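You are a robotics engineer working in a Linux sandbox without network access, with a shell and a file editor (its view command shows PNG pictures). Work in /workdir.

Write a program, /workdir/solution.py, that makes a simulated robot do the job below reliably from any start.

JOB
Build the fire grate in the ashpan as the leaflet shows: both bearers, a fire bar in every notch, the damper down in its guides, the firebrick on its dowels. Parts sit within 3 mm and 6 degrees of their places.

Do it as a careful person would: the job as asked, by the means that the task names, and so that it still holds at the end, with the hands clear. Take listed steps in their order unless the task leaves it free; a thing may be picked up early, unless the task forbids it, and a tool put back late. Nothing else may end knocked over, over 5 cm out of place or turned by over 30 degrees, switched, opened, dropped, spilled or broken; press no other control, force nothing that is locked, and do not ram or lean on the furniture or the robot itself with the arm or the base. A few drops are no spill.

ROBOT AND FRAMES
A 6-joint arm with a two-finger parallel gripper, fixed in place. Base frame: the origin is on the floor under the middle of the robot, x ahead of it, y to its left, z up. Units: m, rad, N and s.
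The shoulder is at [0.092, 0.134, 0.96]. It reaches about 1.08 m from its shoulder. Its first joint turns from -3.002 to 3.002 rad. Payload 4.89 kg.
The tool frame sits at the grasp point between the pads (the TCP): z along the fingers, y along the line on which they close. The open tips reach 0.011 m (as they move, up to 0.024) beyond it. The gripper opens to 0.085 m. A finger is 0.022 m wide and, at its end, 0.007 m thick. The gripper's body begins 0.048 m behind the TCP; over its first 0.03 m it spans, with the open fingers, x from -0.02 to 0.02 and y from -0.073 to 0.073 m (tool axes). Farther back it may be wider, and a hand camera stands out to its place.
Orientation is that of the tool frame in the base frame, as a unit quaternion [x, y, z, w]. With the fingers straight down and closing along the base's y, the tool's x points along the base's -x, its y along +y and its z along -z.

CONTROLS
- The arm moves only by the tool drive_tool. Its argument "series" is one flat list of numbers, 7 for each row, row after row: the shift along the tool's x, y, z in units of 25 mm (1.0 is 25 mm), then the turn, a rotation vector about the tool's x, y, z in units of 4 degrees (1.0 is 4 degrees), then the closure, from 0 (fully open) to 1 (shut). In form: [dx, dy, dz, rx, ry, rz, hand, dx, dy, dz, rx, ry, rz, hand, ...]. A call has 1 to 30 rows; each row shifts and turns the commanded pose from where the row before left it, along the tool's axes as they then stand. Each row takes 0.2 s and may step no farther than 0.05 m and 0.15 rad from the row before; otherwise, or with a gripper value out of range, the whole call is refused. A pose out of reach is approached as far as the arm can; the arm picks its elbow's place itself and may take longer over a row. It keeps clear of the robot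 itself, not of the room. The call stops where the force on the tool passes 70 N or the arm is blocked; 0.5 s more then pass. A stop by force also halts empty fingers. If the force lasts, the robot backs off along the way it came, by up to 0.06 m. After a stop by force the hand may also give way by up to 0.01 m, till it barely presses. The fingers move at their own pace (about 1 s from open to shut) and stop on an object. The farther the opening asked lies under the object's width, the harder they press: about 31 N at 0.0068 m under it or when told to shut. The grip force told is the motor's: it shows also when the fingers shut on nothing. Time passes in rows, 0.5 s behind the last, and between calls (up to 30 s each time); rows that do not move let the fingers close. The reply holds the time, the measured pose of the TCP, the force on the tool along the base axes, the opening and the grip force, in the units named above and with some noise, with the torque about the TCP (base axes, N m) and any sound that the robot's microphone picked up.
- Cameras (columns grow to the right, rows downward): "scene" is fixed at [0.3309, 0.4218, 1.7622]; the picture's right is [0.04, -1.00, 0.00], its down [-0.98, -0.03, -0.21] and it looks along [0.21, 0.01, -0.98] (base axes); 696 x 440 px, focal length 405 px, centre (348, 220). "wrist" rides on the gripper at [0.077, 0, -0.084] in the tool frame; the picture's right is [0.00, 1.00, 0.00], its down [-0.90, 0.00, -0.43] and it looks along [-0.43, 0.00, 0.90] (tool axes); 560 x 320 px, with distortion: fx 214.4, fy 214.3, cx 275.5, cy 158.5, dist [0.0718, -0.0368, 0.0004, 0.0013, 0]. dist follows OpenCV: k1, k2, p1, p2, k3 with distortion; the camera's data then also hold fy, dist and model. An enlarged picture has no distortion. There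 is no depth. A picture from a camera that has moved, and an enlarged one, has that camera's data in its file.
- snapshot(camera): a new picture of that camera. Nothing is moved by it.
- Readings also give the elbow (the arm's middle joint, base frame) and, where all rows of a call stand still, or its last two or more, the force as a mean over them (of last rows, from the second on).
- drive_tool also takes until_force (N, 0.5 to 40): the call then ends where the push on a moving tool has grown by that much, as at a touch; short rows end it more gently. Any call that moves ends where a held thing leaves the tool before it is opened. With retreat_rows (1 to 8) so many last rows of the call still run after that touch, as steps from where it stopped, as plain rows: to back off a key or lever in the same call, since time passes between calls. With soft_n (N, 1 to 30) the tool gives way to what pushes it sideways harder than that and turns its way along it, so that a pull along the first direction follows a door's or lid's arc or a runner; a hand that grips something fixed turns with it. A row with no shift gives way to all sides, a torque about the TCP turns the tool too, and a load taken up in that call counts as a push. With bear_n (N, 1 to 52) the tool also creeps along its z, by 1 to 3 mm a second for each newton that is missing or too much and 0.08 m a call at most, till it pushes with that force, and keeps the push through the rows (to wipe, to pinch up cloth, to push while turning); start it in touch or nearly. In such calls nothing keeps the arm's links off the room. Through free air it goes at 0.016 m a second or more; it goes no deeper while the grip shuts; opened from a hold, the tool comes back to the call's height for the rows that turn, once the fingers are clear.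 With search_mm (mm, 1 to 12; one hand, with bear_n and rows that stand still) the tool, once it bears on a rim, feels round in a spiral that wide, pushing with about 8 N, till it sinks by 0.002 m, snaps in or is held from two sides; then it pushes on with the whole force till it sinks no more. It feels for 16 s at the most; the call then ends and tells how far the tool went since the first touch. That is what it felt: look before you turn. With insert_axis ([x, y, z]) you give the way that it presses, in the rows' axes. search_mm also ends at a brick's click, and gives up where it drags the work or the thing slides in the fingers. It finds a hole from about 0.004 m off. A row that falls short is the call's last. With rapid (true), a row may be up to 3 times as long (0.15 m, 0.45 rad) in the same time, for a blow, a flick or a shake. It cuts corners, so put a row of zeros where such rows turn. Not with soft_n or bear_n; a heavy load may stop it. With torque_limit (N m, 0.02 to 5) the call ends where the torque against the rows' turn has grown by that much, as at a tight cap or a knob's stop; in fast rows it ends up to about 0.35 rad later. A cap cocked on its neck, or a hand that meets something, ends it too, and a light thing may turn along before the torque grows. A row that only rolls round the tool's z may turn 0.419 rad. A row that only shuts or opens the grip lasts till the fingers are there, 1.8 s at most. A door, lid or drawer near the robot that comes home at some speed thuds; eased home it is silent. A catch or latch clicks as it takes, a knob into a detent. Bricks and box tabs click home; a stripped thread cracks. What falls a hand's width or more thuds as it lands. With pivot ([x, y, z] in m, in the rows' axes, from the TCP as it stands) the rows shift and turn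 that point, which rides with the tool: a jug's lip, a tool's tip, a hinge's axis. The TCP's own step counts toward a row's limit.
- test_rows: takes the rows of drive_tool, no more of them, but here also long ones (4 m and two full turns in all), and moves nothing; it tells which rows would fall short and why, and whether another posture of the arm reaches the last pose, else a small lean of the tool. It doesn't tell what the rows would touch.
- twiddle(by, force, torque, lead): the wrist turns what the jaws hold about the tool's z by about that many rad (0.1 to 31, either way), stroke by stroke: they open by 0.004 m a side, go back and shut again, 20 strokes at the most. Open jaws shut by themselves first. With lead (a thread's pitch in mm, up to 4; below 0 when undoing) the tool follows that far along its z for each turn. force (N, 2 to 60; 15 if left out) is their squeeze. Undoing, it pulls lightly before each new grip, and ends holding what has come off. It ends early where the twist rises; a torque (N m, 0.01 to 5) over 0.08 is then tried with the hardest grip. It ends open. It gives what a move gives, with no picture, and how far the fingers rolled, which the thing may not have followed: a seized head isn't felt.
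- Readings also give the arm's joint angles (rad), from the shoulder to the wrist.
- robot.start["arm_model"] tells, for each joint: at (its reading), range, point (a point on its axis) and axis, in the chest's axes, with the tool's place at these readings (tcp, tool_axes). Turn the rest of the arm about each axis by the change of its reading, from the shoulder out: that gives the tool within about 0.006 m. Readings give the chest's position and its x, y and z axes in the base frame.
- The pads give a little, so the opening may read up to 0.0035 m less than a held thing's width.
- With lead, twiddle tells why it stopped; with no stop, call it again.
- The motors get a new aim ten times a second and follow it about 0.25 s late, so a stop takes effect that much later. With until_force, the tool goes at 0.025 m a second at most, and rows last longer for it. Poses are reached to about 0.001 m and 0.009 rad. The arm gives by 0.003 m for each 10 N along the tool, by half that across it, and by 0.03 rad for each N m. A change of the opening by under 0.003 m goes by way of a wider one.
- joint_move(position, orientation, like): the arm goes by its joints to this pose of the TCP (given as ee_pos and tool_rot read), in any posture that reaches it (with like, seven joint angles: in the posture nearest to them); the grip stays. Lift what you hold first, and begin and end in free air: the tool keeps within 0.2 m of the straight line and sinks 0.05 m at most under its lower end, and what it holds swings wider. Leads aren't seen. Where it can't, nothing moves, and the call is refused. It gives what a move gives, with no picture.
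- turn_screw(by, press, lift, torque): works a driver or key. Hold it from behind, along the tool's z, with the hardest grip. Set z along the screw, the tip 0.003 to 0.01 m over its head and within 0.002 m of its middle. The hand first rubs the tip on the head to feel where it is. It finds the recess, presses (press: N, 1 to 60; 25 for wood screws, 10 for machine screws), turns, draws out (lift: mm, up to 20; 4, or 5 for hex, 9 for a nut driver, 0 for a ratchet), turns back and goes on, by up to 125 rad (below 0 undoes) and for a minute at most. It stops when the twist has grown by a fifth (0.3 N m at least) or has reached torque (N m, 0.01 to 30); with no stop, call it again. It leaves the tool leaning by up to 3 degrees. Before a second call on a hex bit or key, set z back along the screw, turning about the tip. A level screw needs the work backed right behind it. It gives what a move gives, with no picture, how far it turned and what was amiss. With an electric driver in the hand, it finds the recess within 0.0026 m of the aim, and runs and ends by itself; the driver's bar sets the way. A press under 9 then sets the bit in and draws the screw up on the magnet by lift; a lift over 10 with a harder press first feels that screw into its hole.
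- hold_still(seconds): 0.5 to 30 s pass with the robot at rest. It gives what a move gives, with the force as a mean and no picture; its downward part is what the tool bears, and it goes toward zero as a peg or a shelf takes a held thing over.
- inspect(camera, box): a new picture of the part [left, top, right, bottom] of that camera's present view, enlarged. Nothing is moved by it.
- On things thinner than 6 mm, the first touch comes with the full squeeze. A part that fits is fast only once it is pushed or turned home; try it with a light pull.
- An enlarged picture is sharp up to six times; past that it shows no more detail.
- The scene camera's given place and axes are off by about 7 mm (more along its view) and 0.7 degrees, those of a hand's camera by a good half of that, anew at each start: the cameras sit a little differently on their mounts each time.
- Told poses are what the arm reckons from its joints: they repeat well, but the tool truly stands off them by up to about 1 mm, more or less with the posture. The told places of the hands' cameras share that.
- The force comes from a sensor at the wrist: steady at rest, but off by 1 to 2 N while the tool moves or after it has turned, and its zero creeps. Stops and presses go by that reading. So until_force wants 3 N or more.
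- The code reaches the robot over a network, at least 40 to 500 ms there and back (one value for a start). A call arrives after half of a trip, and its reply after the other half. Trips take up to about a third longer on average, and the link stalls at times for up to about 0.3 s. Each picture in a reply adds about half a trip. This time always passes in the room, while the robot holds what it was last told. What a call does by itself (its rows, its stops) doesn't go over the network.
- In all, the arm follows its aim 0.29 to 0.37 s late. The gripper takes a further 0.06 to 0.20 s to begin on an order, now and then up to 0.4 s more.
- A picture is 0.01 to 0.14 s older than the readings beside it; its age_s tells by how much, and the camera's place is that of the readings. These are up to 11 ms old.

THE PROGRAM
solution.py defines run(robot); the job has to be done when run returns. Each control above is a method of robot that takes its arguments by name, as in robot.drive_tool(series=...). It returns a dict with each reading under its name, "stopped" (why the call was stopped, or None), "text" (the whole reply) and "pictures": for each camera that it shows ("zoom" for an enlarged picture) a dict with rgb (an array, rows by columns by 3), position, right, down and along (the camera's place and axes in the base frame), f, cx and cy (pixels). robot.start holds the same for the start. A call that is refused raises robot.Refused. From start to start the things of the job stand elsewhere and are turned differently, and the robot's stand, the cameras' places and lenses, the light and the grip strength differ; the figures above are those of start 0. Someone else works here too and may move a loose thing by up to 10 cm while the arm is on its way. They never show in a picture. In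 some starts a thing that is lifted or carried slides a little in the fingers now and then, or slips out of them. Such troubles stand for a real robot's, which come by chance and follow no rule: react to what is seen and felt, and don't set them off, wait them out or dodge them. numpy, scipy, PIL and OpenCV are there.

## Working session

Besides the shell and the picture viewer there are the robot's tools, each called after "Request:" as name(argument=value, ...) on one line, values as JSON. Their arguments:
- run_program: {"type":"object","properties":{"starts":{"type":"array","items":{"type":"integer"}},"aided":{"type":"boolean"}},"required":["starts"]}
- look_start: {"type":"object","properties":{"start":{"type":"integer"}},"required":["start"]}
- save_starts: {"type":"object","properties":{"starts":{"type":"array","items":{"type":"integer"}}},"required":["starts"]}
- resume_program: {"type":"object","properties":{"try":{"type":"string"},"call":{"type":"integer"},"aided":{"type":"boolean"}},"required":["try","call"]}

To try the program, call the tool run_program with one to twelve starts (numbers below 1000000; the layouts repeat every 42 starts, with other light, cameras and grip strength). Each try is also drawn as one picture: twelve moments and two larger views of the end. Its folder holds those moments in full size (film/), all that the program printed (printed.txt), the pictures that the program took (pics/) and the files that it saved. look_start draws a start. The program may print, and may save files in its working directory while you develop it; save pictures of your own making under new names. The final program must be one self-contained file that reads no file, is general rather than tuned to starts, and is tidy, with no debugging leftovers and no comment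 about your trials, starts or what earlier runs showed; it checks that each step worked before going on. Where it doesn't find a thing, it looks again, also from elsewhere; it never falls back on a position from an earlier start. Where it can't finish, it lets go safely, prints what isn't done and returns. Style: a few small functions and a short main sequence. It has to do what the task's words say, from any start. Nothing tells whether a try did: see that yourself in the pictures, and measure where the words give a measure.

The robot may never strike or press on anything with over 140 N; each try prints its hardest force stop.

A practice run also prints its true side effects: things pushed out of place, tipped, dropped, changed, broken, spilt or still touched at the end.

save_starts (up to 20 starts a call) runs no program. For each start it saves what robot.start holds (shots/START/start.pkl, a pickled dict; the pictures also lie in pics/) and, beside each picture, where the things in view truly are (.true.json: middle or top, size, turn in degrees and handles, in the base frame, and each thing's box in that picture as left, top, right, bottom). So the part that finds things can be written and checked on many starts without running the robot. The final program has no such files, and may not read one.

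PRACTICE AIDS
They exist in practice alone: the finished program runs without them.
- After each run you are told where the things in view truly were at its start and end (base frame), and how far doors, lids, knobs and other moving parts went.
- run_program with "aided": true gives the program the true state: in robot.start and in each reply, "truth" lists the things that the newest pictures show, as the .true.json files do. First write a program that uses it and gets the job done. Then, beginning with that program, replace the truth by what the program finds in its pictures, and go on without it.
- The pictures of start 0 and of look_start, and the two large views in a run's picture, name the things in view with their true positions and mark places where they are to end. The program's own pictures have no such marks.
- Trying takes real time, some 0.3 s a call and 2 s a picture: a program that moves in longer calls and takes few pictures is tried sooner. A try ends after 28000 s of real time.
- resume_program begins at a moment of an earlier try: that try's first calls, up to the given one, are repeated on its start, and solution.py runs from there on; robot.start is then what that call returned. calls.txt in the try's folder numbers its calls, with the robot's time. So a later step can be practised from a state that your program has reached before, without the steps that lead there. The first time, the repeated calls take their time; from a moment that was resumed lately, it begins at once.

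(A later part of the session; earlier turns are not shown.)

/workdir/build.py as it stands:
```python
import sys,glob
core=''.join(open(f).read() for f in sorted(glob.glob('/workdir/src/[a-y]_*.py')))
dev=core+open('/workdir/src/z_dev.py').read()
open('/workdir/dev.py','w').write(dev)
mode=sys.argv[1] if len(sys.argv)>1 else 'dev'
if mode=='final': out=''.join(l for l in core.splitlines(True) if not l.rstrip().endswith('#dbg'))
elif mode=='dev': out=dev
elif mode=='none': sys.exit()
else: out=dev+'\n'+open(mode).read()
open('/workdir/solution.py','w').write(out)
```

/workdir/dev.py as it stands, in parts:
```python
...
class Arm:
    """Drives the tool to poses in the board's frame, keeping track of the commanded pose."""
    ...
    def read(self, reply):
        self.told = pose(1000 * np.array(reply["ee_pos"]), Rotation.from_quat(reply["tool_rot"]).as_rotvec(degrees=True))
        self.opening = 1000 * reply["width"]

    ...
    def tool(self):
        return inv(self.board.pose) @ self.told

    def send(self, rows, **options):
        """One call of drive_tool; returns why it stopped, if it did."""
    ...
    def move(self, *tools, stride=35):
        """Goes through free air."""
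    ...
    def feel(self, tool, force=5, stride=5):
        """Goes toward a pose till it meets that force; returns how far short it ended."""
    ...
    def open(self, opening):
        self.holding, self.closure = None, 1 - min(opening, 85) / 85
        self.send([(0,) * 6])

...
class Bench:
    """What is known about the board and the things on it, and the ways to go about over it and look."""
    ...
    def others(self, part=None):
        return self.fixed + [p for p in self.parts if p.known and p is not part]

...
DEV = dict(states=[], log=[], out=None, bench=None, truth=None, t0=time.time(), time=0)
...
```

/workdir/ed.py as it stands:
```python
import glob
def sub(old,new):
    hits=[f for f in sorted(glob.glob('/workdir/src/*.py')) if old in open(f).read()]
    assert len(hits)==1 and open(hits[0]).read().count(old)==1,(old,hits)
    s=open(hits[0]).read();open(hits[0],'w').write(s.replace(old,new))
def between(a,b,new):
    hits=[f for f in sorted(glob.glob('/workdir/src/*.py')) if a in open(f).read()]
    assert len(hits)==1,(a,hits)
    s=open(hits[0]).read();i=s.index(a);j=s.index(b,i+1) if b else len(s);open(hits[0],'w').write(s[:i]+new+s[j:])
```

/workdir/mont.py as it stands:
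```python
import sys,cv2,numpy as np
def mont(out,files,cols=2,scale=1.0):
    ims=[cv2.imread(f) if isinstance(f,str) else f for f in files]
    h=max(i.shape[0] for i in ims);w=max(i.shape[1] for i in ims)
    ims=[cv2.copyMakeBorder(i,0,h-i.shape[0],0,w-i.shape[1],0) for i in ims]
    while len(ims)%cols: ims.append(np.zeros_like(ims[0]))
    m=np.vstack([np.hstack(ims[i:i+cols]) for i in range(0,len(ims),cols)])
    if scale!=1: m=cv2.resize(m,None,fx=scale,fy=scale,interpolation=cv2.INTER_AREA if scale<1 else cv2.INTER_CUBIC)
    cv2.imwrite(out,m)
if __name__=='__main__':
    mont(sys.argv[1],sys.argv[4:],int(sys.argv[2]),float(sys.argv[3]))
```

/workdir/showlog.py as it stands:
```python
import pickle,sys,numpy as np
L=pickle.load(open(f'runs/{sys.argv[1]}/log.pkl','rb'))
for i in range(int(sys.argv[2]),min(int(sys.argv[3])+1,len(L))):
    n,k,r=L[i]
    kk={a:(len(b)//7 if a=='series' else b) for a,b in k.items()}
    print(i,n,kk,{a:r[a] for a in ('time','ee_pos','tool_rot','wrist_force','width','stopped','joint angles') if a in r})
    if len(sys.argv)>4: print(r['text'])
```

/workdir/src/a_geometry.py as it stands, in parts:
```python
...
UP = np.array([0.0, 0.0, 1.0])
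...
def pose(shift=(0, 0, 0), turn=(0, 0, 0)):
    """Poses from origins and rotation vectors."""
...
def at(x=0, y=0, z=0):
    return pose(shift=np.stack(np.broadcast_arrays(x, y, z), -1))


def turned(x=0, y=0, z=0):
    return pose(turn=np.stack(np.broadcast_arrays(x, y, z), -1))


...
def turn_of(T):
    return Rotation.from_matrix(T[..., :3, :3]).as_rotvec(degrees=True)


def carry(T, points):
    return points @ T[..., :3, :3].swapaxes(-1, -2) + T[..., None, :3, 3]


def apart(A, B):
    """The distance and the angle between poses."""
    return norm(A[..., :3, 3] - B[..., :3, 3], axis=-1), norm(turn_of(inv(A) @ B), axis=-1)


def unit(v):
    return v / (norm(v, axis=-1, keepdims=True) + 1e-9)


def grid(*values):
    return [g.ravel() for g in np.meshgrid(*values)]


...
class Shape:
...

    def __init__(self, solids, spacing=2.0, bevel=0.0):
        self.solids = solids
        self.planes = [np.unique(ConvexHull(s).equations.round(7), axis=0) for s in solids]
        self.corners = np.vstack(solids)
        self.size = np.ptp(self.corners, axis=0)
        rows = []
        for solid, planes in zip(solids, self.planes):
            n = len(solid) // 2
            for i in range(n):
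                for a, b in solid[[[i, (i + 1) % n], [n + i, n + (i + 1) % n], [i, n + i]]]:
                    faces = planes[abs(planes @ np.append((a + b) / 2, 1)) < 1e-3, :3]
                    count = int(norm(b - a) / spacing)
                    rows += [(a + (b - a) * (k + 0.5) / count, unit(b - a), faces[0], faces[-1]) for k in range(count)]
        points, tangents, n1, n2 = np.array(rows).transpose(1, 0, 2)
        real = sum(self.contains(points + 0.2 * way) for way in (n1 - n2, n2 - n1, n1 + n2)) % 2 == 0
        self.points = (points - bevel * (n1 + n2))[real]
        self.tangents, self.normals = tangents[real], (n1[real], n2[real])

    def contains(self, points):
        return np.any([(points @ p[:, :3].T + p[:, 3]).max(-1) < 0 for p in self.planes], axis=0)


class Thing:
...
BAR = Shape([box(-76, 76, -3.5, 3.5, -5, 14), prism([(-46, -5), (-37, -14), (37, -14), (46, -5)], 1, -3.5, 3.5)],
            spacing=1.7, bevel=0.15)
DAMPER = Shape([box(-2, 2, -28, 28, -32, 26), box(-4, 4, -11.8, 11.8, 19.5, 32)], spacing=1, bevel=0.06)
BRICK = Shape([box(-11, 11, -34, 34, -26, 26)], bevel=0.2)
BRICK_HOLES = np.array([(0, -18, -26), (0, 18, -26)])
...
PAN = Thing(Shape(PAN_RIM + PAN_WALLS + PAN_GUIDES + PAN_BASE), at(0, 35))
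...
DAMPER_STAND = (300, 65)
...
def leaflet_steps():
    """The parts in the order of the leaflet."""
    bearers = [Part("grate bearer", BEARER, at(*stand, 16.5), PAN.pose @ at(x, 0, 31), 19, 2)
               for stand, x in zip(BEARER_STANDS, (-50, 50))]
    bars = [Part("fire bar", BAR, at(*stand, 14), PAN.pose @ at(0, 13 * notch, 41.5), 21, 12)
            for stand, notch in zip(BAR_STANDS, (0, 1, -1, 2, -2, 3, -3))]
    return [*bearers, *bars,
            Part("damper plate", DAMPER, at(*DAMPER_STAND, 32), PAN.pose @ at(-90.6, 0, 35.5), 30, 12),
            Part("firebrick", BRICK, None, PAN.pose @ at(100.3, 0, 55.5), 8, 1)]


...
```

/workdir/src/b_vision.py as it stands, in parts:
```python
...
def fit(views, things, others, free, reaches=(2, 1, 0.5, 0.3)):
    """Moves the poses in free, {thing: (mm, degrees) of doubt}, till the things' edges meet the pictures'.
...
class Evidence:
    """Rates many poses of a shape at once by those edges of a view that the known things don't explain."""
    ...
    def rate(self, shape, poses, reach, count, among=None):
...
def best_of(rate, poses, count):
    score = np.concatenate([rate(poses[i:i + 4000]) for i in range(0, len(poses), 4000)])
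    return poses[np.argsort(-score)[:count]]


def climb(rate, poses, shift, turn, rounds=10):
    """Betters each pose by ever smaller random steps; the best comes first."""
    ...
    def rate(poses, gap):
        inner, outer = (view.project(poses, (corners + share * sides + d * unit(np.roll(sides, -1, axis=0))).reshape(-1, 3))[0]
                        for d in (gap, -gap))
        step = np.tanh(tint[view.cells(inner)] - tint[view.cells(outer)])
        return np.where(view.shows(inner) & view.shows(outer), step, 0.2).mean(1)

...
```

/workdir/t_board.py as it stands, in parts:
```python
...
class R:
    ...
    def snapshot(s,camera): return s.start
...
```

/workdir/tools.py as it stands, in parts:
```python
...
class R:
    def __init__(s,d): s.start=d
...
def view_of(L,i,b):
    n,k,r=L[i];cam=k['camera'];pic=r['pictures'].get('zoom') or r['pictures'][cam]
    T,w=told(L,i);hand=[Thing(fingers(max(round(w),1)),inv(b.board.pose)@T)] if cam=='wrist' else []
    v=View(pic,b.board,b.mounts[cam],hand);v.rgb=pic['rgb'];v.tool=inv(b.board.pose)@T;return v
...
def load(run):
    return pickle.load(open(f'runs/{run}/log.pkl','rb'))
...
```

View /workdir/pics/a.png

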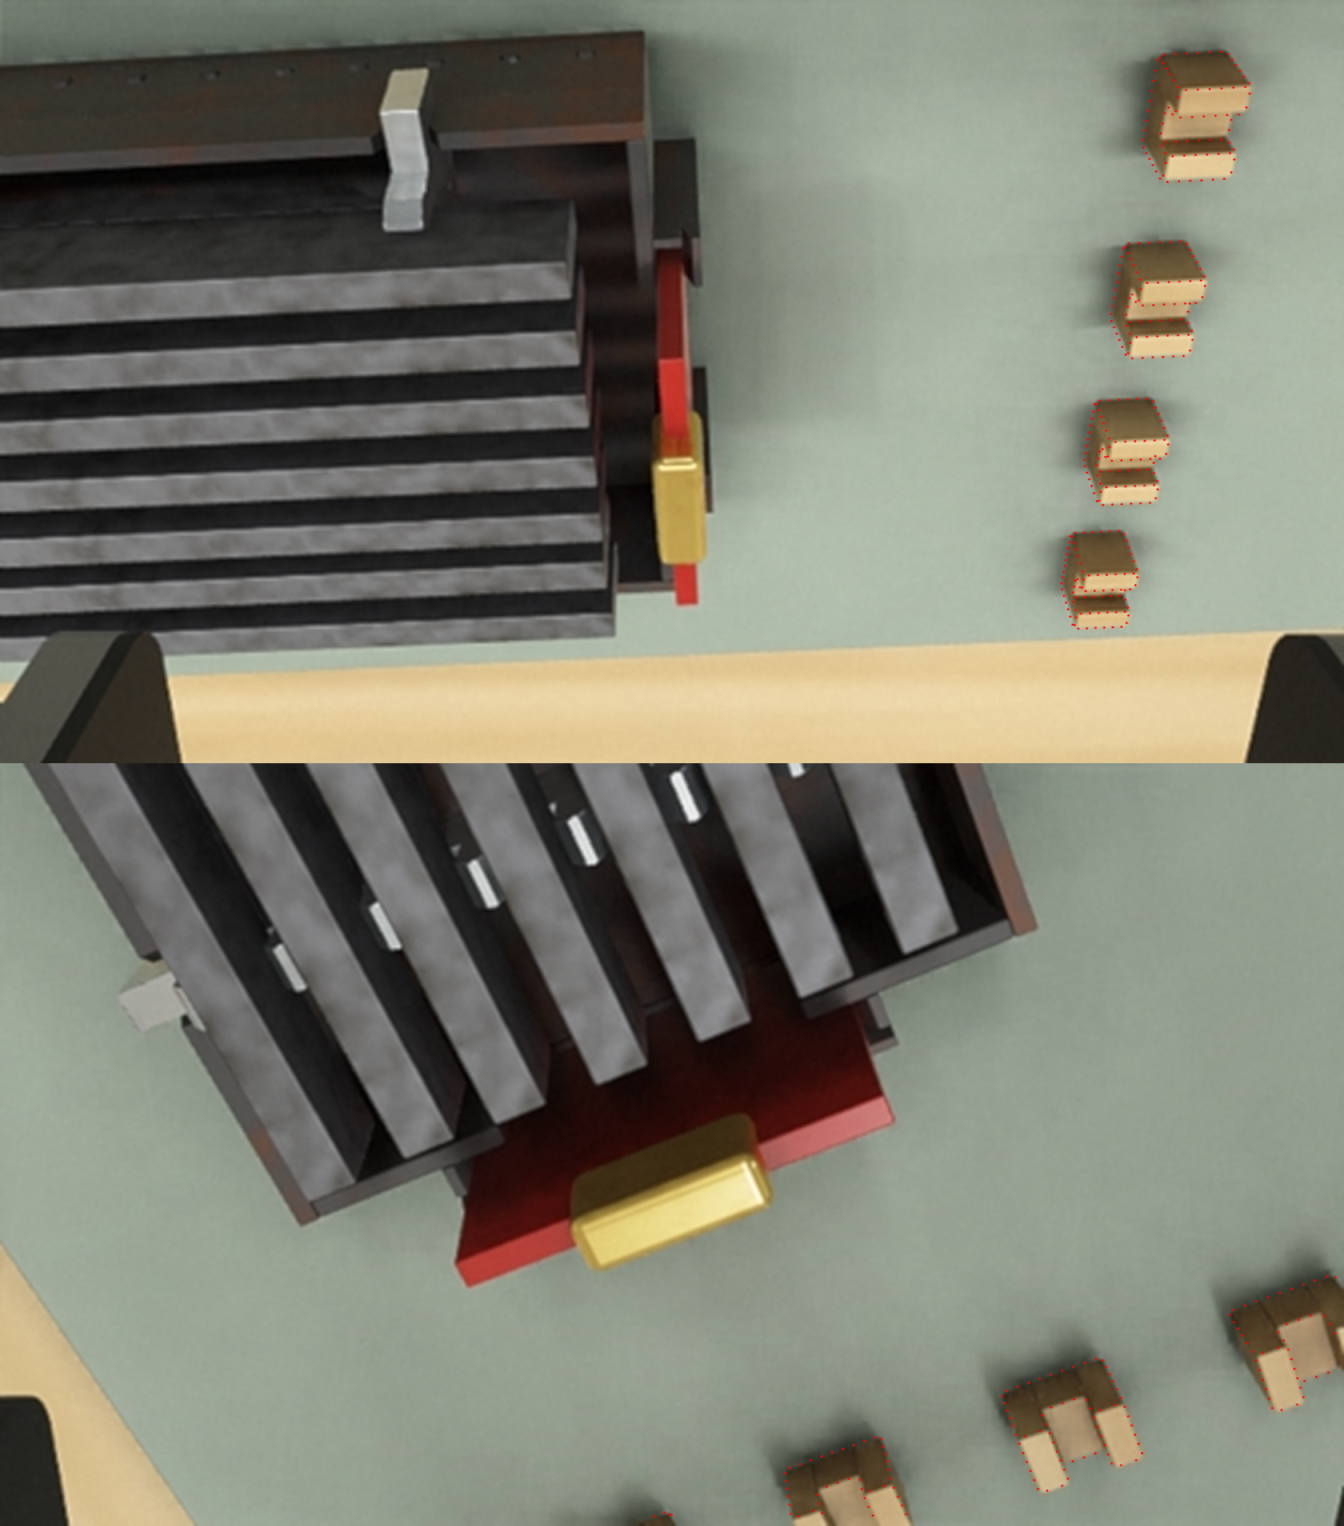

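```bash
cd /workdir && cat > e1.py <<'E'
from ed import *
between('''    def __init__(self, solids, spacing=2.0, bevel=0.0):''','''    def contains''','''    def __init__(self, solids, spacing=2.0, bevels=0.0):
        self.solids = solids
        self.planes = [np.unique(ConvexHull(s).equations.round(7), axis=0) for s in solids]
        self.corners = np.vstack(solids)
        self.size = np.ptp(self.corners, axis=0)
        rows = []
        for solid, planes, bevel in zip(solids, self.planes, np.broadcast_to(bevels, len(solids))):
            n = len(solid) // 2
            for i in range(n):
                for a, b in solid[[[i, (i + 1) % n], [n + i, n + (i + 1) % n], [i, n + i]]]:
                    faces = planes[abs(planes @ np.append((a + b) / 2, 1)) < 1e-3, :3][[0, -1]]
                    count = int(norm(b - a) / spacing)
                    rows += [(a + (b - a) * (k + 0.5) / count, bevel * faces.sum(0), unit(b - a), *faces)
                             for k in range(count)]
        points, inset, tangents, n1, n2 = np.array(rows).transpose(1, 0, 2)
        real = sum(self.contains(points + 0.2 * way) for way in (n1 - n2, n2 - n1, n1 + n2)) % 2 == 0
        self.points, self.tangents, self.normals = (points - inset)[real], tangents[real], (n1[real], n2[real])

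''')
sub("spacing=1.7, bevel=0.15","spacing=1.7, bevels=0.15")
sub("-11.8, 11.8, 19.5, 32)], spacing=1, bevel=0.06)","-12, 12, 19.5, 32)], spacing=1, bevels=(0.05, 0.4))")
sub("bevel=0.2)","bevels=0.2)")
sub("at(*DAMPER_STAND, 32), PAN.pose @ at(-90.6, 0, 35.5)","at(*DAMPER_STAND, 31.5), PAN.pose @ at(-90.6, 0, 35.3)")
sub("at(100.3, 0, 55.5)","at(100.3, 0, 55)")
E
python3 e1.py; python3 build.py none; cat > t_hand.py <<'E'
from tools import *
import glob,sys
def slide(view,part,tool,held):
    shape=part.shape;part.pose=tool@held
    evidence = Evidence(view, [], part.pose)
    across = abs(held[1, :3]);ends=np.flatnonzero(abs(shape.tangents@across)>.9)
    down=unit(-tool[2,:3]*(1,0,1))
    aside, sink, turn = grid(np.arange(-10, 11), np.arange(-4, 25), np.arange(-20, 21, 2))
    slid = pose(np.outer(sink,down)+np.outer(aside,np.cross((0,1,0),down))+15*UP) @ turned(y=turn) @ at(z=-15) @ held
    rating = evidence.rate(shape, tool@slid, 1, 300)+W*evidence.rate(shape, tool@slid, 1, 100,ends)
    rating-=K*np.sqrt((sink/4)**2+aside**2+(turn/2)**2)
    k=rating.argmax();part.pose=tool@slid[k]
    share = fit([view], [part], [], {part: (0.4, 0.05 + 0.25 * across)},(1,.5,.3))
    return (aside[k],sink[k],turn[k]),share,inv(tool)@part.pose
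W,K=map(float,sys.argv[1:3]);SIM=int(sys.argv[3]);res={}
rng=np.random.default_rng(1)
for d in sorted(glob.glob('runs/013_*')):
    run=d[5:];S=pickle.load(open(d+'/states.pkl','rb'));L=load(run);cnt={}
    for n,a,st in S:
        if a[0]=='PLAN': name=a[1];first=0
        if a[0]=='slide':
            first+=1;cnt[name]=cnt.get(name,0)+1
            if first>2 or cnt[name]>(4 if name!='grate bearer' else 2): continue
            b=Bench(R(L[0][2]));b.board.pose,b.mounts['wrist'].pose,b.mounts['scene'].pose,parts,leaf=st
            p=[p for p in b.parts if p.name==name][0];v=view_of(L,n,b);held=a[4]
            off=pose((rng.normal(0,2),0,-rng.uniform(2,8 if name in('fire bar','damper plate') else 15)),(0,rng.normal(0,4),0)) if SIM else at()
            g,sh,h=slide(v,p,v.tool,at(z=15)@off@at(z=-15)@held)
            res.setdefault(name,[]).append('%s:%d (%.1f %.1f %.1f|%.1f)'%(run[9:],n,*(h-held)[:3,3],turn_of(h@inv(held))[1]))
for k,v in res.items(): print(k,'  '.join(v))
E
python3 t_hand.py 1 0.015 0 > o1 & python3 t_hand.py 1 0.015 1 > o2; wait; cat o1 o2
```

```text
grate bearer 0:44 (-0.0 0.1 0.6|-0.1)  0:46 (0.3 0.1 -0.1|-0.1)  1:44 (-0.0 -0.3 0.7|-0.2)  1:46 (0.1 -0.1 0.1|-0.1)  16:44 (-0.0 0.2 -0.2|-0.1)  16:46 (0.1 0.1 -0.1|-0.1)  17:44 (-0.0 0.0 -0.1|-0.0)  17:46 (-0.9 -0.2 0.5|-0.2)  19:44 (-0.0 -0.8 0.1|0.0)  19:46 (0.1 -0.3 0.1|0.0)  20:44 (0.0 0.2 0.5|-0.2)  20:46 (0.2 0.1 -0.1|-0.1)  22:44 (-0.3 0.0 0.6|-0.1)  22:46 (-0.1 -0.2 0.1|0.1)  24:44 (-0.1 0.1 -0.1|0.1)  24:46 (-0.0 0.3 -0.1|-0.0)
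fire bar 0:82 (-0.0 0.0 -0.9|-0.1)  0:84 (0.0 -0.2 0.1|-0.1)  0:101 (1.1 -0.3 0.1|3.9)  0:103 (0.2 0.0 2.0|-0.1)  1:82 (1.1 0.6 2.1|-2.0)  1:84 (1.0 0.4 2.1|-2.0)  1:101 (1.3 0.2 -2.0|-2.1)  1:103 (0.6 0.3 1.0|-2.0)  16:82 (-0.1 -0.1 -2.0|1.8)  16:84 (-0.0 -0.0 -2.8|1.9)  16:101 (-0.3 -0.1 -3.0|1.9)  16:103 (0.5 0.0 -2.9|2.0)  17:82 (1.0 -0.5 -1.0|-0.1)  17:84 (0.9 -0.3 -1.0|-0.1)  17:101 (-0.2 -0.2 3.9|-3.9)  17:103 (0.8 -0.6 -1.0|-0.0)  19:82 (-0.0 0.0 -0.0|-2.0)  19:84 (-0.0 0.1 0.0|-2.0)  19:120 (0.4 -0.1 -3.8|1.9)  19:122 (0.4 0.2 -2.9|1.9)  20:82 (0.9 -0.4 -0.9|-0.0)  20:84 (0.2 -0.3 -0.8|-0.0)  20:101 (0.8 -0.2 8.9|0.0)  20:103 (0.8 -0.3 -1.0|-0.1)  22:82 (-0.0 -0.3 3.0|-1.9)  22:84 (0.2 -0.3 1.0|0.0)  22:101 (0.9 -0.1 8.9|0.1)  22:103 (0.8 -0.1 -1.0|0.0)  24:82 (-0.1 0.3 -2.9|1.9)  24:84 (-0.2 0.2 -1.9|1.9)  24:101 (0.4 0.2 0.2|2.0)  24:103 (-0.0 0.2 0.1|0.0)
damper plate 0:215 (0.0 0.2 -0.9|-0.1)  0:217 (-0.2 0.5 -0.3|0.0)  1:234 (0.0 0.3 0.9|2.0)  1:236 (0.1 -0.0 -0.1|1.9)  17:215 (-0.8 -0.2 0.4|0.0)  17:217 (-0.1 -0.2 -0.1|-0.0)  19:234 (-0.0 -0.7 0.9|-0.1)  19:236 (-0.1 -0.7 -0.1|-0.2)  20:215 (0.6 -0.0 -1.3|0.1)  20:217 (0.2 0.3 -0.2|-0.0)  24:234 (-0.1 0.1 0.9|-0.1)  24:236 (-0.1 0.2 -0.1|-0.2)
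firebrick 0:234 (0.8 0.3 4.3|-0.2)  0:236 (0.7 -0.0 4.2|-0.1)  1:253 (0.8 0.1 -1.1|-0.2)  1:255 (0.9 0.0 -1.1|-0.2)  17:234 (-0.0 -0.4 -1.3|2.1)  17:236 (0.6 -0.2 -1.6|0.0)  19:253 (0.3 -0.2 -1.0|2.1)  19:255 (0.1 -0.3 -1.1|2.1)  20:234 (0.4 -0.2 -1.5|0.0)  20:236 (1.2 0.2 6.6|12.1)  20:253 (0.7 -0.0 -0.8|-0.1)  20:255 (0.6 -0.2 -0.7|-0.1)  24:253 (0.4 0.2 5.6|0.2)  24:255 (0.4 0.2 5.4|0.0)
grate bearer 0:44 (0.1 0.0 -0.2|-0.6)  0:46 (0.4 0.1 -0.2|-0.2)  1:44 (0.7 -0.4 -0.3|0.3)  1:46 (0.4 -0.1 -0.1|0.3)  16:44 (0.2 0.2 -0.4|0.1)  16:46 (-1.8 0.2 1.6|-3.6)  17:44 (0.2 0.0 0.2|0.9)  17:46 (-0.1 -0.2 -0.0|1.0)  19:44 (0.2 -0.8 0.2|1.0)  19:46 (1.2 -0.4 -0.9|1.3)  20:44 (-0.2 0.2 0.2|-2.0)  20:46 (0.1 0.0 0.1|-0.3)  22:44 (-0.8 0.0 1.1|-0.4)  22:46 (0.2 -0.2 -0.1|1.0)  24:44 (-0.1 0.1 -0.2|0.2)  24:46 (-0.1 0.3 0.3|0.5)
fire bar 0:82 (0.1 0.2 1.5|-0.6)  0:84 (1.2 0.1 5.4|4.1)  0:101 (1.0 -0.2 0.5|4.0)  0:103 (0.8 -0.1 1.1|2.7)  1:82 (1.2 0.5 1.3|-1.3)  1:84 (0.4 0.5 3.8|-2.8)  1:101 (1.0 0.1 -7.9|1.5)  1:103 (0.7 0.3 0.6|-2.0)  16:82 (-0.4 0.0 0.1|-0.5)  16:84 (0.2 -0.0 -3.7|2.7)  16:101 (0.1 -0.2 -4.4|2.9)  16:103 (-0.8 0.0 -3.6|-5.9)  17:82 (1.3 -0.6 -2.9|1.3)  17:84 (1.0 -0.2 -0.9|-0.2)  17:101 (0.1 -0.3 1.7|-2.3)  17:103 (-0.3 -0.4 5.3|-5.0)  19:82 (-0.0 0.1 0.7|-2.8)  19:84 (0.6 -0.1 -4.5|2.6)  19:120 (-1.0 -0.1 -1.7|-7.8)  19:122 (-0.9 0.2 -4.2|-6.0)  20:82 (1.0 -0.4 -2.6|1.1)  20:84 (0.6 -0.3 0.1|-0.7)  20:101 (-0.6 -0.1 -6.7|-10.2)  20:103 (1.3 -0.3 -4.4|2.4)  22:82 (0.6 -0.4 -0.1|0.4)  22:84 (0.2 -0.3 1.6|-0.5)  22:101 (-0.5 -0.1 -6.0|-8.2)  22:103 (0.7 -0.1 -2.1|0.9)  24:82 (2.3 0.0 -5.4|3.2)  24:84 (2.9 0.1 -3.5|1.4)  24:101 (-0.6 0.4 0.3|-5.1)  24:103 (3.8 -0.1 -3.3|0.8)
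damper plate 0:215 (-2.5 0.4 2.0|-1.9)  0:217 (2.6 0.2 -3.0|3.9)  1:234 (-0.2 0.3 0.8|1.5)  1:236 (-0.1 -0.0 0.2|1.9)  17:215 (-0.3 -0.2 0.0|-1.7)  17:217 (5.3 -0.3 -6.1|-0.6)  19:234 (-5.0 -0.6 5.0|-3.3)  19:236 (0.2 -0.7 -0.5|-0.1)  20:215 (-0.1 -0.1 0.1|-0.6)  20:217 (0.7 0.3 -1.3|-0.7)  24:234 (-0.7 0.1 1.1|-1.0)  24:236 (-0.2 0.2 -0.2|-0.6)
firebrick 0:234 (0.5 0.3 4.5|-0.5)  0:236 (2.1 0.2 -0.1|-1.0)  1:253 (0.9 0.1 -1.3|-0.3)  1:255 (2.1 -0.5 -5.1|-1.3)  17:234 (-0.1 -0.4 -1.2|2.5)  17:236 (0.5 -0.3 -1.5|0.1)  19:253 (0.2 -0.2 -0.9|2.8)  19:255 (0.7 -0.3 -1.5|0.3)  20:234 (0.1 -0.2 -1.8|-1.0)  20:236 (-7.4 0.1 -16.6|12.8)  20:253 (3.7 -0.0 -3.0|9.4)  20:255 (3.5 -0.2 -2.7|8.6)  24:253 (0.1 0.2 5.8|0.9)  24:255 (0.0 0.3 5.7|1.1)
```

```bash
cd /workdir && python3 - <<'E'
s=open('t_hand.py').read()
i=s.index('def slide');j=s.index('W,K=')
s=s[:i]+'''def slide(view,part,tool,held,others):
    shape=part.shape;part.pose=tool@held
    evidence = Evidence(view, others, part.pose)
    across = abs(held[1, :3]);ends=np.flatnonzero(abs(shape.tangents@across)>.9)
    start=part.pose
    def rate(poses):
        odd = norm((poses - start)[:, :3, 3] * (1, 1, 0.15), axis=1) + apart(poses, start)[1] / 2
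        return evidence.rate(shape, poses, R_, 300)+W*evidence.rate(shape, poses, R_, 100,ends) - K*odd**PW
    x,z,turn = grid(np.arange(-15, 16), np.arange(-4, 25), np.arange(-20, 21, 2))
    slid = tool @ at(x, 0, z + 15) @ turned(y=turn) @ at(z=-15) @ held
    part.pose=climb(rate,best_of(rate,slid,20),0.7*(1-across),1.0*across)[0]
    share = fit([view], [part], [], {part: (0.4, 0.05 + 0.25 * across)},(.5,.3))
    return 0,share,inv(tool)@part.pose
R_=float(sys.argv[4]);PW=float(sys.argv[5]);EX=int(sys.argv[6])
'''+s[j:]
s=s.replace("@at(z=-15)@held)","@at(z=-15)@held,b.others(p) if EX else [])")
s=s.replace("            res.setdefault","""            h=at(z=-{('013_start0','firebrick'):4.3,('013_start24','firebrick'):5.6}.get((run,name),0))@h
            tot[name]=tot.get(name,0)+1
            if abs((h-held)[0,3])>1.5 or abs((h-held)[2,3])>(4 if name=='fire bar' else 2) or abs(turn_of(h@inv(held))[1])>3: res.setdefault""").replace("res={}","res={};tot={}").replace("print(k,","print(k,len(v),'/',tot[k],")
s=s.replace("off=pose((rng.normal(0,2),","off=pose((rng.normal(0,2 if SIM==1 else .3),").replace("(0,rng.normal(0,4),0)","(0,rng.normal(0,4 if SIM==1 else .5),0)")
open('t_hand.py','w').write(s)
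E
(for sim in 0 2 1; do echo sim $sim; python3 t_hand.py 1 0.08 $sim 1 0.5 1; done) > o1 & (for sim in 0 2 1; do echo sim $sim; python3 t_hand.py 1 0.08 $sim 1 0.5 0; done) > o2; wait; cat o1 o2
```

```text
Still running in the background as job /tmp/bash_jobs.1000/13533c48794f (pid 2741).
```

```bash
cd /workdir && cat o1 o2
```

```text
sim 0
firebrick 2 / 14 0:236 (2.2 0.2 -4.6|-1.0)  19:253 (0.1 -0.1 -0.8|3.1)
fire bar 2 / 32 17:82 (1.0 0.1 12.5|0.0)  22:101 (0.8 -0.1 9.5|0.0)
sim 2
fire bar 9 / 32 0:82 (-0.2 -0.3 -4.3|0.1)  0:101 (-0.2 -0.5 -6.6|-0.3)  1:101 (0.9 0.0 -8.1|-0.1)  16:101 (-0.4 -0.2 -5.4|0.2)  19:82 (-0.1 -0.1 -4.0|-0.5)  19:84 (0.0 -0.1 -4.5|0.2)  22:101 (0.5 -0.2 -8.5|-0.3)  24:82 (-0.4 0.2 -4.7|0.9)  24:84 (0.1 -0.1 -4.8|4.6)
firebrick 5 / 14 0:236 (2.1 0.2 -4.4|-1.1)  17:234 (1.3 0.2 -2.4|-0.4)  20:236 (1.7 0.3 5.9|12.3)  20:253 (3.4 -0.0 -2.8|8.3)  20:255 (3.4 -0.2 -2.7|8.3)
damper plate 1 / 12 17:217 (1.8 -0.3 -2.2|0.5)
sim 1
fire bar 18 / 32 0:101 (-0.5 -0.4 -4.3|-2.0)  1:101 (1.7 0.0 -8.4|-0.5)  16:82 (-1.4 -0.3 -10.1|-6.6)  16:101 (-0.4 -0.2 -6.0|1.1)  16:103 (-0.7 -0.0 -7.7|-5.8)  17:82 (1.2 0.0 11.6|0.8)  17:103 (-0.8 -0.4 9.3|-8.9)  19:120 (-0.3 0.1 9.1|-9.5)  19:122 (-0.3 0.1 -6.5|-4.0)  20:101 (0.4 -0.0 -3.7|-4.2)  20:103 (0.6 -0.3 -8.3|6.2)  22:84 (5.8 -0.3 -0.7|-4.1)  22:101 (-0.6 -0.1 -8.3|-6.2)  22:103 (1.4 -0.2 -5.0|3.4)  24:82 (0.9 -0.1 -5.4|7.1)  24:84 (2.9 0.1 -4.0|1.4)  24:101 (-0.7 0.4 -0.1|-5.0)  24:103 (3.4 -0.2 -5.2|-1.1)
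damper plate 6 / 12 0:217 (2.6 0.2 -2.8|3.9)  17:215 (-2.8 -0.2 -2.6|-5.6)  17:217 (5.8 -0.3 -6.6|-0.1)  19:234 (-4.2 -0.6 4.0|-3.2)  20:215 (-5.5 -0.2 5.6|-3.9)  24:236 (-4.2 0.5 3.7|-4.2)
firebrick 4 / 14 0:236 (2.2 0.2 -4.6|-1.0)  17:236 (1.6 0.4 -2.6|-0.6)  20:253 (3.4 -0.0 -2.8|8.2)  20:255 (3.4 -0.2 -2.7|8.3)
grate bearer 6 / 16 1:46 (3.4 -0.2 -3.4|2.5)  16:44 (-0.1 0.2 -2.2|-4.0)  19:44 (3.2 -0.7 3.5|-0.4)  20:44 (-0.1 0.2 -1.2|-4.0)  22:44 (-2.4 0.1 3.1|-2.3)  22:46 (-2.8 -0.1 -8.6|5.3)
sim 0
firebrick 2 / 14 0:236 (1.7 0.0 -3.7|-1.1)  17:234 (1.2 0.1 -2.2|-0.2)
fire bar 2 / 32 1:101 (1.3 0.4 4.8|-0.0)  20:101 (0.5 -0.3 9.3|0.0)
sim 2
fire bar 8 / 32 0:82 (-0.2 -0.3 -4.3|0.1)  0:101 (-0.2 -0.5 -6.6|-0.3)  1:101 (0.9 0.0 -8.0|-0.2)  16:101 (-0.4 -0.2 -5.4|0.2)  19:84 (0.0 -0.1 -4.5|0.2)  22:101 (0.4 -0.2 -6.0|-0.3)  24:82 (-0.4 0.1 -5.0|0.9)  24:84 (-0.7 0.0 -4.6|0.2)
firebrick 4 / 14 0:236 (2.1 0.2 -4.3|-1.0)  20:236 (1.8 0.3 5.8|12.3)  20:253 (3.3 -0.0 -2.7|8.1)  20:255 (3.4 -0.2 -2.7|8.3)
damper plate 1 / 12 17:217 (1.7 -0.3 -2.1|0.5)
sim 1
fire bar 16 / 32 0:84 (0.5 -0.4 -5.2|3.9)  0:101 (-0.5 -0.4 -4.3|-2.0)  16:103 (-0.6 0.0 -4.1|-5.7)  17:103 (-0.8 -0.4 9.3|-8.9)  19:84 (0.6 -0.0 -4.6|2.9)  19:120 (-0.3 0.1 9.4|-9.8)  19:122 (-0.3 0.1 -6.5|-4.0)  20:101 (0.4 -0.0 -3.7|-4.2)  20:103 (0.6 -0.3 -8.6|6.4)  22:84 (6.0 -0.3 1.6|-4.4)  22:101 (-0.6 -0.1 -8.3|-6.2)  22:103 (1.4 -0.2 -5.6|3.4)  24:82 (0.9 -0.1 -5.4|7.1)  24:84 (4.6 -0.1 -5.2|1.4)  24:101 (-0.7 0.4 -0.1|-5.0)  24:103 (3.4 -0.2 -5.2|-1.1)
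damper plate 6 / 12 0:217 (2.2 0.3 -2.5|3.6)  17:215 (-2.8 -0.2 -2.6|-5.6)  17:217 (5.4 -0.3 -6.3|-0.5)  19:234 (-4.2 -0.6 4.0|-3.2)  20:215 (-5.5 -0.2 5.6|-3.9)  24:236 (-4.2 0.5 3.7|-4.2)
firebrick 4 / 14 0:236 (2.0 0.2 -4.3|-1.1)  17:236 (1.6 0.4 -2.6|-0.6)  20:253 (3.3 -0.0 -2.7|8.1)  20:255 (3.4 -0.2 -2.7|8.2)
grate bearer 7 / 16 1:46 (3.1 -0.2 -3.1|2.2)  16:44 (-0.3 0.2 -1.7|-3.9)  16:46 (-1.6 0.2 1.7|-1.8)  19:44 (3.2 -0.7 3.4|-0.5)  20:46 (2.3 0.1 -2.6|0.7)  22:44 (-2.4 0.0 3.2|-2.5)  22:46 (-2.8 -0.1 -8.6|5.3)
```

```bash
cd /workdir && cat > x_search.py <<'E'
def test_run(robot):
    b=Thing(place=turned(z=-45));arm=Arm(robot,b);arm.closure=1.0
    T0=arm.tool
    near=lambda: min(DEV['truth'],key=lambda t:norm(1000*np.array(t['centre'])-carry(arm.told,np.array([0,0,30.]))[0])+1e3*(t['name']=='ashpan'))
    def rel(): return ((arm.tool-T0)[:3,3].round(1),turn_of(inv(T0)@arm.tool).round(1))
    for dx,dy in ((0,0),(0,1.5),(0,-2.5),(2,0),(-2,2),(3.5,-1),(0,7)):
        arm.move(at(z=36-(arm.tool-T0)[2,3])@arm.tool,stride=8);arm.move(at(dx,dy,36)@T0)
        h=arm.feel(at(dx,dy,-1)@T0,5,3)-1
        t=DEV['time'];a=rel()[0]
        s=arm.send([(0,)*6]*2,bear_n=6,search_mm=4,insert_axis=list(-arm.tool[2,:3]));arm.aim=arm.told;f=DEV['log'][-1][2]['wrist_force'];t=round(DEV['time']-t)
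        robot.snapshot(camera='wrist')
        print(dx,dy,a,*rel(),t,s[17:90],f,near()['tilt'])
E
python3 build.py x_search.py
```

```text
(no output)
```

Request:
resume_program(try="013_start0", call=219, aided=true)

```text
start 0: the program ran to its end; ended at 536 s after 16 calls; force stops 0; side effects: fg damper is still touched; picture: runs/015_start0/film.png
truly, at the start (base frame, m): grate bearer middle [0.788, 0.279, 0.765], turned -45.0 degrees; grate bearer middle [0.824, 0.244, 0.765], turned -45.0 degrees; fire bar middle [0.389, 0.481, 0.763], turned -45.0 degrees; fire bar middle [0.417, 0.509, 0.763], turned -45.0 degrees; fire bar middle [0.445, 0.537, 0.763], turned -45.0 degrees; fire bar middle [0.474, 0.566, 0.763], turned -45.0 degrees; fire bar middle [0.502, 0.594, 0.763], turned -45.0 degrees; fire bar middle [0.53, 0.622, 0.763], turned -45.0 degrees; fire bar middle [0.559, 0.651, 0.763], turned -45.0 degrees; damper plate middle [0.905, 0.226, 0.781], turned -45.0 degrees; firebrick middle [0.752, 0.099, 0.775], turned -116.0 degrees
truly, at the end (base frame, m): grate bearer middle [0.635, 0.452, 0.78], turned -44.0 degrees; grate bearer middle [0.706, 0.382, 0.78], turned -44.0 degrees; fire bar middle [0.643, 0.388, 0.791], turned -44.0 degrees; fire bar middle [0.698, 0.445, 0.791], turned -45.0 degrees; fire bar middle [0.689, 0.435, 0.791], turned -44.0 degrees; fire bar middle [0.68, 0.426, 0.791], turned -45.0 degrees; fire bar middle [0.67, 0.417, 0.791], turned -45.0 degrees; fire bar middle [0.661, 0.407, 0.791], turned -45.0 degrees; fire bar middle [0.652, 0.398, 0.791], turned -45.0 degrees; damper plate middle [0.605, 0.479, 0.811], turned -45.0 degrees; firebrick middle [0.752, 0.099, 0.775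], turned -116.0 degrees; fire grate board middle [0.647, 0.392, 0.752], turned -45.0 degrees; ashpan middle [0.677, 0.411, 0.767], turned -44.0 degrees; leaflet middle [0.884, 0.611, 0.873], turned -57.0 degrees
0 0 [0.  0.3 7.2] [-0.3  0.1  6.5] [ 0.4  0.5 -1.3] 17  [4.0, -0.1, 3.9] 1
0 1.5 [-0.2  0.1  6.5] [0.5 0.8 5.7] [ 0.4  0.8 -0. ] 17  [-4.8, -3.1, 6.7] 1
0 -2.5 [ 0.4 -1.1  6. ] [-1.  -2.   6.2] [ 1.  -0.7 -0.3] 17  [8.9, 7.5, 3.2] 2
Traceback (most recent call last):
  File "solution.py", line 1030, in run
    try: (globals().get('test_run') or main_run)(Logged(robot))
         ~~~~~~~~~~~~~~~~~~~~~~~~~~~~~~~~~~~~~~~^^^^^^^^^^^^^^^
  File "solution.py", line 1041, in test_run
    arm.move(at(z=36-(arm.tool-T0)[2,3])@arm.tool,stride=8);arm.move(at(dx,dy,36)@T0)
    ~~~~~~~~^^^^^^^^^^^^^^^^^^^^^^^^^^^^^^^^^^^^^^^^^^^^^^^
  File "solution.py", line 677, in move
    raise Setback("the arm did not get where it should")
<run_path>.Setback: the arm did not get where it should

real 156
```

Request:
resume_program(try="013_start17", call=219, aided=true)

```text
start 17: the program ran to its end; ended at 579 s after 35 calls; force stops 0; side effects: fg damper is still touched; picture: runs/016_start17/film.png
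truly, at the start (base frame, m): grate bearer middle [0.93, 0.279, 0.765], turned -45.0 degrees; grate bearer middle [0.965, 0.244, 0.765], turned -45.0 degrees; fire bar middle [0.53, 0.481, 0.763], turned -45.0 degrees; fire bar middle [0.559, 0.509, 0.763], turned -45.0 degrees; fire bar middle [0.587, 0.537, 0.763], turned -45.0 degrees; fire bar middle [0.615, 0.566, 0.763], turned -45.0 degrees; fire bar middle [0.643, 0.594, 0.763], turned -45.0 degrees; fire bar middle [0.672, 0.622, 0.763], turned -45.0 degrees; fire bar middle [0.7, 0.651, 0.763], turned -45.0 degrees; damper plate middle [1.047, 0.226, 0.781], turned -45.0 degrees; firebrick middle [0.867, 0.116, 0.775], turned 145.0 degrees
truly, at the end (base frame, m): grate bearer middle [0.778, 0.453, 0.78], turned -45.0 degrees; grate bearer middle [0.848, 0.382, 0.78], turned -45.0 degrees; fire bar middle [0.786, 0.39, 0.791], turned -45.0 degrees; fire bar middle [0.841, 0.444, 0.791], turned -46.0 degrees; fire bar middle [0.832, 0.436, 0.791], turned -45.0 degrees; fire bar middle [0.822, 0.427, 0.791], turned -46.0 degrees; fire bar middle [0.813, 0.417, 0.791], turned -45.0 degrees; fire bar middle [0.804, 0.408, 0.791], turned -45.0 degrees; fire bar middle [0.795, 0.399, 0.791], turned -45.0 degrees; damper plate middle [0.755, 0.487, 0.814], turned -45.0 degrees; firebrick middle [0.867, 0.116, 0.775], turned 145.0 degrees; fire grate board middle [0.789, 0.392, 0.752], turned -45.0 degrees; ashpan middle [0.819, 0.412, 0.767], turned -45.0 degrees; leaflet middle [0.932, 0.653, 0.873], turned -49.0 degrees
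0 0 [ 0.1  0.8 -1.5] [ 0.6 -1.3 -1.3] [-0.2 -1.4  0.2] 6  it sank and bears again, or is held from two sides; the commanded pose i [0.9, -0.4, 1.9] 1
0 1.5 [-0.6  0.9 24.8] [ 0.6  0.4 -1.6] [-0.7 -0.4 -0.4] 22  [-2.0, 4.3, 3.5] 1
0 -2.5 [ 1.5 -2.3 28.5] [ 0.4  1.1 -1.1] [-0.4  0.4  0.1] 9  it sank and bears again, or is held from two sides; the commanded pose i [-0.5, 0.2, 0.5] 1
2 0 [ 2.3  0.6 28.6] [-0.4  0.4 -1.4] [-0.1  0.2 -0.1] 7  it sank and bears again, or is held from two sides; the commanded pose i [0.0, -1.2, 1.5] 1
-2 2 [-1.5  1.8 24.6] [ 0.1 -0.5 -1.6] [-0.4 -1.  -0.4] 5  it sank and bears again, or is held from two sides; the commanded pose i [-0.4, 0.4, 0.6] 1
3.5 -1 [ 3.3 -0.4 28.3] [ 7.6 -0.1  1. ] [ 0.3  2.5 -0.2] 8  it sank and bears again, or is held from two sides; the commanded pose i [0.8, -0.7, 1.7] 3
0 7 [-0.1  7.2 28.5] [-0.4  6.9 27.1] [-0.4 -0.8  0.3] 17  [-0.8, 1.8, 4.1] 3
real 174
```

Request:
resume_program(try="013_start0", call=48, aided=true)

```text
start 0: the program ran to its end; ended at 228 s after 35 calls; force stops 0; side effects: fg bearer0 is still touched; picture: runs/017_start0/film.png
truly, at the start (base frame, m): grate bearer middle [0.788, 0.279, 0.765], turned -45.0 degrees; grate bearer middle [0.824, 0.244, 0.765], turned -45.0 degrees; fire bar middle [0.389, 0.481, 0.763], turned -45.0 degrees; fire bar middle [0.417, 0.509, 0.763], turned -45.0 degrees; fire bar middle [0.445, 0.537, 0.763], turned -45.0 degrees; fire bar middle [0.474, 0.566, 0.763], turned -45.0 degrees; fire bar middle [0.502, 0.594, 0.763], turned -45.0 degrees; fire bar middle [0.53, 0.622, 0.763], turned -45.0 degrees; fire bar middle [0.559, 0.651, 0.763], turned -45.0 degrees; damper plate middle [0.905, 0.226, 0.781], turned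 -45.0 degrees; firebrick middle [0.752, 0.099, 0.775], turned -116.0 degrees
truly, at the end (base frame, m): grate bearer middle [0.641, 0.459, 0.785], turned -46.0 degrees; grate bearer middle [0.824, 0.244, 0.765], turned -45.0 degrees; fire bar middle [0.389, 0.481, 0.763], turned -45.0 degrees; fire bar middle [0.417, 0.509, 0.763], turned -45.0 degrees; fire bar middle [0.445, 0.537, 0.763], turned -45.0 degrees; fire bar middle [0.474, 0.566, 0.763], turned -45.0 degrees; fire bar middle [0.502, 0.594, 0.763], turned -45.0 degrees; fire bar middle [0.53, 0.622, 0.763], turned -45.0 degrees; fire bar middle [0.559, 0.651, 0.763], turned -45.0 degrees; damper plate middle [0.905, 0.226, 0.781], turned -45.0 degrees; firebrick middle [0.752, 0.099, 0.775], turned -116.0 degrees; fire grate board middle [0.647, 0.392, 0.752], turned -45.0 degrees; ashpan middle [0.677, 0.411, 0.767], turned -45.0 degrees; leaflet middle [0.884, 0.611, 0.873], turned -57.0 degrees
0 0 [-0.1 -0.1  0.2] [-0.3  1.   0.1] [ 0.5  0.1 -0.1] 5  it sank and bears again, or is held from two sides; the commanded pose i [0.7, 0.3, -0.6] 0
0 1.5 [0.1 1.4 0.6] [-0.4 -0.8 -0.1] [ 0.4 -0.1 -0.3] 7  it sank and bears again, or is held from two sides; the commanded pose i [1.6, -0.1, 1.1] 0
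0 -2.5 [-0.1 -1.3  0.7] [ 0.1 -0.2 -0.1] [ 0.1 -0.2 -1. ] 4  it sank and bears again, or is held from two sides; the commanded pose i [-0.7, 0.2, 1.0] 0
2 0 [ 0.6 -0.5  9.2] [ 0.4 -0.5 -0.2] [ 0.5 -0.  -0.4] 3  it sank and bears again, or is held from two sides; the commanded pose i [0.6, 0.4, 1.0] 0
-2 2 [-2.   1.1 12.3] [-0.1 -0.4 -0.2] [ 0.  -0.1 -0.9] 4  it sank and bears again, or is held from two sides; the commanded pose i [1.0, 0.8, 0.7] 0
3.5 -1 [ 3.8 -1.3 11.8] [1.2 0.2 5.7] [ 0.1  5.1 -1.9] 9  it sank and bears again, or is held from two sides; the commanded pose i [0.4, 1.2, 1.3] 7
0 7 [-0.1  7.2  7.6] [-0.6  7.6  4.2] [ 0.2 -2.   0.7] 17  [-0.5, 2.4, 5.1] 3
real 166
```

Request:
resume_program(try="013_start0", call=86, aided=true)

```text
start 0: the program ran to its end; ended at 312 s after 35 calls; force stops 0; side effects: fg bar4 is still touched; picture: runs/018_start0/film.png
truly, at the start (base frame, m): grate bearer middle [0.788, 0.279, 0.765], turned -45.0 degrees; grate bearer middle [0.824, 0.244, 0.765], turned -45.0 degrees; fire bar middle [0.389, 0.481, 0.763], turned -45.0 degrees; fire bar middle [0.417, 0.509, 0.763], turned -45.0 degrees; fire bar middle [0.445, 0.537, 0.763], turned -45.0 degrees; fire bar middle [0.474, 0.566, 0.763], turned -45.0 degrees; fire bar middle [0.502, 0.594, 0.763], turned -45.0 degrees; fire bar middle [0.53, 0.622, 0.763], turned -45.0 degrees; fire bar middle [0.559, 0.651, 0.763], turned -45.0 degrees; damper plate middle [0.905, 0.226, 0.781], turned -45.0 degrees; firebrick middle [0.752, 0.099, 0.775], turned -116.0 degrees
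truly, at the end (base frame, m): grate bearer middle [0.634, 0.451, 0.78], turned -44.0 degrees; grate bearer middle [0.706, 0.381, 0.78], turned -44.0 degrees; fire bar middle [0.389, 0.481, 0.763], turned -45.0 degrees; fire bar middle [0.417, 0.509, 0.763], turned -45.0 degrees; fire bar middle [0.446, 0.537, 0.763], turned -45.0 degrees; fire bar middle [0.474, 0.566, 0.763], turned -45.0 degrees; fire bar middle [0.679, 0.425, 0.791], turned -45.0 degrees; fire bar middle [0.53, 0.622, 0.763], turned -45.0 degrees; fire bar middle [0.559, 0.651, 0.763], turned -45.0 degrees; damper plate middle [0.905, 0.226, 0.781], turned -45.0 degrees; firebrick middle [0.752, 0.099, 0.775], turned -116.0 degrees; ashpan middle [0.676, 0.41, 0.767], turned -44.0 degrees; fire grate board middle [0.647, 0.392, 0.752], turned -45.0 degrees; leaflet middle [0.884, 0.611, 0.873], turned -57.0 degrees
0 0 [-0.1  0.2 -0.1] [-0.8 -1.7 -0.1] [-0.3 -0.1 -0.7] 10  it sank and bears again, or is held from two sides; the commanded pose i [0.4, 0.5, 1.4] 0
0 1.5 [-0.4  2.  11.8] [ 1.2 -0.4 -0.1] [ 0.2 -0.3 -0.1] 5  it sank and bears again, or is held from two sides; the commanded pose i [1.0, 0.1, 0.5] 0
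0 -2.5 [-0.2 -1.8  0.1] [ 1.6 -1.9 -0.1] [ 0.3  0.2 -1. ] 17  [1.6, 1.7, 3.0] 0
2 0 [ 1.6 -0.7  0.4] [ 2.  -2.4  0.2] [-0.7  0.2 -0.5] 6  it sank and bears again, or is held from two sides; the commanded pose i [0.1, 0.0, -1.8] 1
-2 2 [-2.1  2.5 12.1] [-0.6 -0.5 -0.4] [ 0.   0.1 -0.6] 6  it sank and bears again, or is held from two sides; the commanded pose i [0.9, 0.4, 0.1] 0
3.5 -1 [ 3.2 -0.8  1.1] [-0.9 -2.6  0.3] [-0.6  0.1 -0.7] 6  it sank and bears again, or is held from two sides; the commanded pose i [0.9, -0.2, -1.8] 1
0 7 [ 0.6  7.6 11.3] [ 0.  10.7 -0.2] [-0.5  0.3 -0.4] 5  it sank and bears again, or is held from two sides; the commanded pose i [0.5, 0.2, 0.8] 0
real 135
```

```bash
cd /workdir && python3 showlog.py 015_start0 14 16 t | grep -v -E "^(chest|elbow|joint|time|tool_rot|grasp)" | cut -c1-420; python3 showlog.py 016_start17 14 14 t | tail -8 | cut -c1-400;  cat > t.py <<'E'
from tools import *
L=load('015_start0');L2=load('013_start0')
mont('pics/a.png',[L[i][2]['pictures']['wrist']['rgb'][...,::-1] for i in (5,15)],2,1.5)
for i in (5,10,15): print([t for t in L[i][2]['truth'] if t['name'] in('damper plate','ashpan')])
E
python3 t.py | cut -c1-420
```

```text
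14 drive_tool {'series': 2, 'bear_n': 6, 'search_mm': 4, 'insert_axis': [np.float64(0.004042492150427352), np.float64(0.005969773274568366), np.float64(0.999974009694384)]} {'time': 533.9, 'ee_pos': [0.6052, 0.4806, 0.8362], 'tool_rot': [-0.383, 0.924, -0.007, 0.01], 'wrist_force': [8.9, 7.5, 3.2], 'width': 0.008, 'stopped': None, 'joint angles': [0.543, 0.709, 0.0, 1.417, 2.145, 1.588, -0.244]}
ee_pos: [0.6052, 0.4806, 0.8362]
wrist_force: [8.9, 7.5, 3.2]
mean force: [0.28, 1.4, 4.76]
moment: [0.19, -0.4, 0.06]
width: 0.008
the tool went since the first touch: [-0.0018, 0.0001, 0.0]
15 snapshot {'camera': 'wrist'} {'stopped': None}
taken
16 drive_tool {'series': 5} {'time': 535.8, 'ee_pos': [0.6029, 0.4787, 0.8617], 'tool_rot': [-0.384, 0.923, -0.007, 0.004], 'wrist_force': [2.8, 2.3, -1.9], 'width': 0.008, 'stopped': None, 'joint angles': [0.541, 0.677, 0.0, 1.395, 2.077, 1.587, -0.246]}
ee_pos: [0.6029, 0.4787, 0.8617]
wrist_force: [2.8, 2.3, -1.9]
moment: [0.19, -0.15, 0.01]
width: 0.008
grasp_force: 40.1
joint angles: [0.387, 0.831, 0.0, 1.438, 2.747, 1.377, -0.347]
elbow: [0.348, 0.1251, 1.2461]
joints allow a turn about the tool's z of: [3.316, -2.618]
the tool went since the first touch: [0.0018, 0.0034, -0.0297]
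chest position: [0.0, -0.0, 0.96]
chest axes: [[1.0, 0.0, 0.0], [0.0, 1.0, 0.0], [0.0, 0.0, 1.0]]
stopped in row 2: it sank and bears again, or is held from two sides; the commanded pose is now the measured one
[{'name': 'damper plate', 'centre': [0.608, 0.481, 0.785], 'size': [0.008, 0.056, 0.064], 'yaw': -44.0, 'tilt': 1, 'foot_top_z': [0.753, 0.817]}, {'name': 'ashpan', 'centre': [0.677, 0.412, 0.767], 'size': [0.208, 0.108, 0.037], 'yaw': -45.0, 'tilt': 0, 'foot_top_z': [0.749, 0.786]}]
[{'name': 'damper plate', 'centre': [0.608, 0.481, 0.785], 'size': [0.008, 0.056, 0.064], 'yaw': -45.0, 'tilt': 1, 'foot_top_z': [0.753, 0.817]}, {'name': 'ashpan', 'centre': [0.677, 0.412, 0.767], 'size': [0.208, 0.108, 0.037], 'yaw': -45.0, 'tilt': 0, 'foot_top_z': [0.749, 0.786]}]
[{'name': 'damper plate', 'centre': [0.607, 0.481, 0.786], 'size': [0.008, 0.056, 0.064], 'yaw': -45.0, 'tilt': 2, 'foot_top_z': [0.753, 0.819]}, {'name': 'ashpan', 'centre': [0.677, 0.411, 0.767], 'size': [0.208, 0.108, 0.037], 'yaw': -45.0, 'tilt': 0, 'foot_top_z': [0.749, 0.786]}]
```

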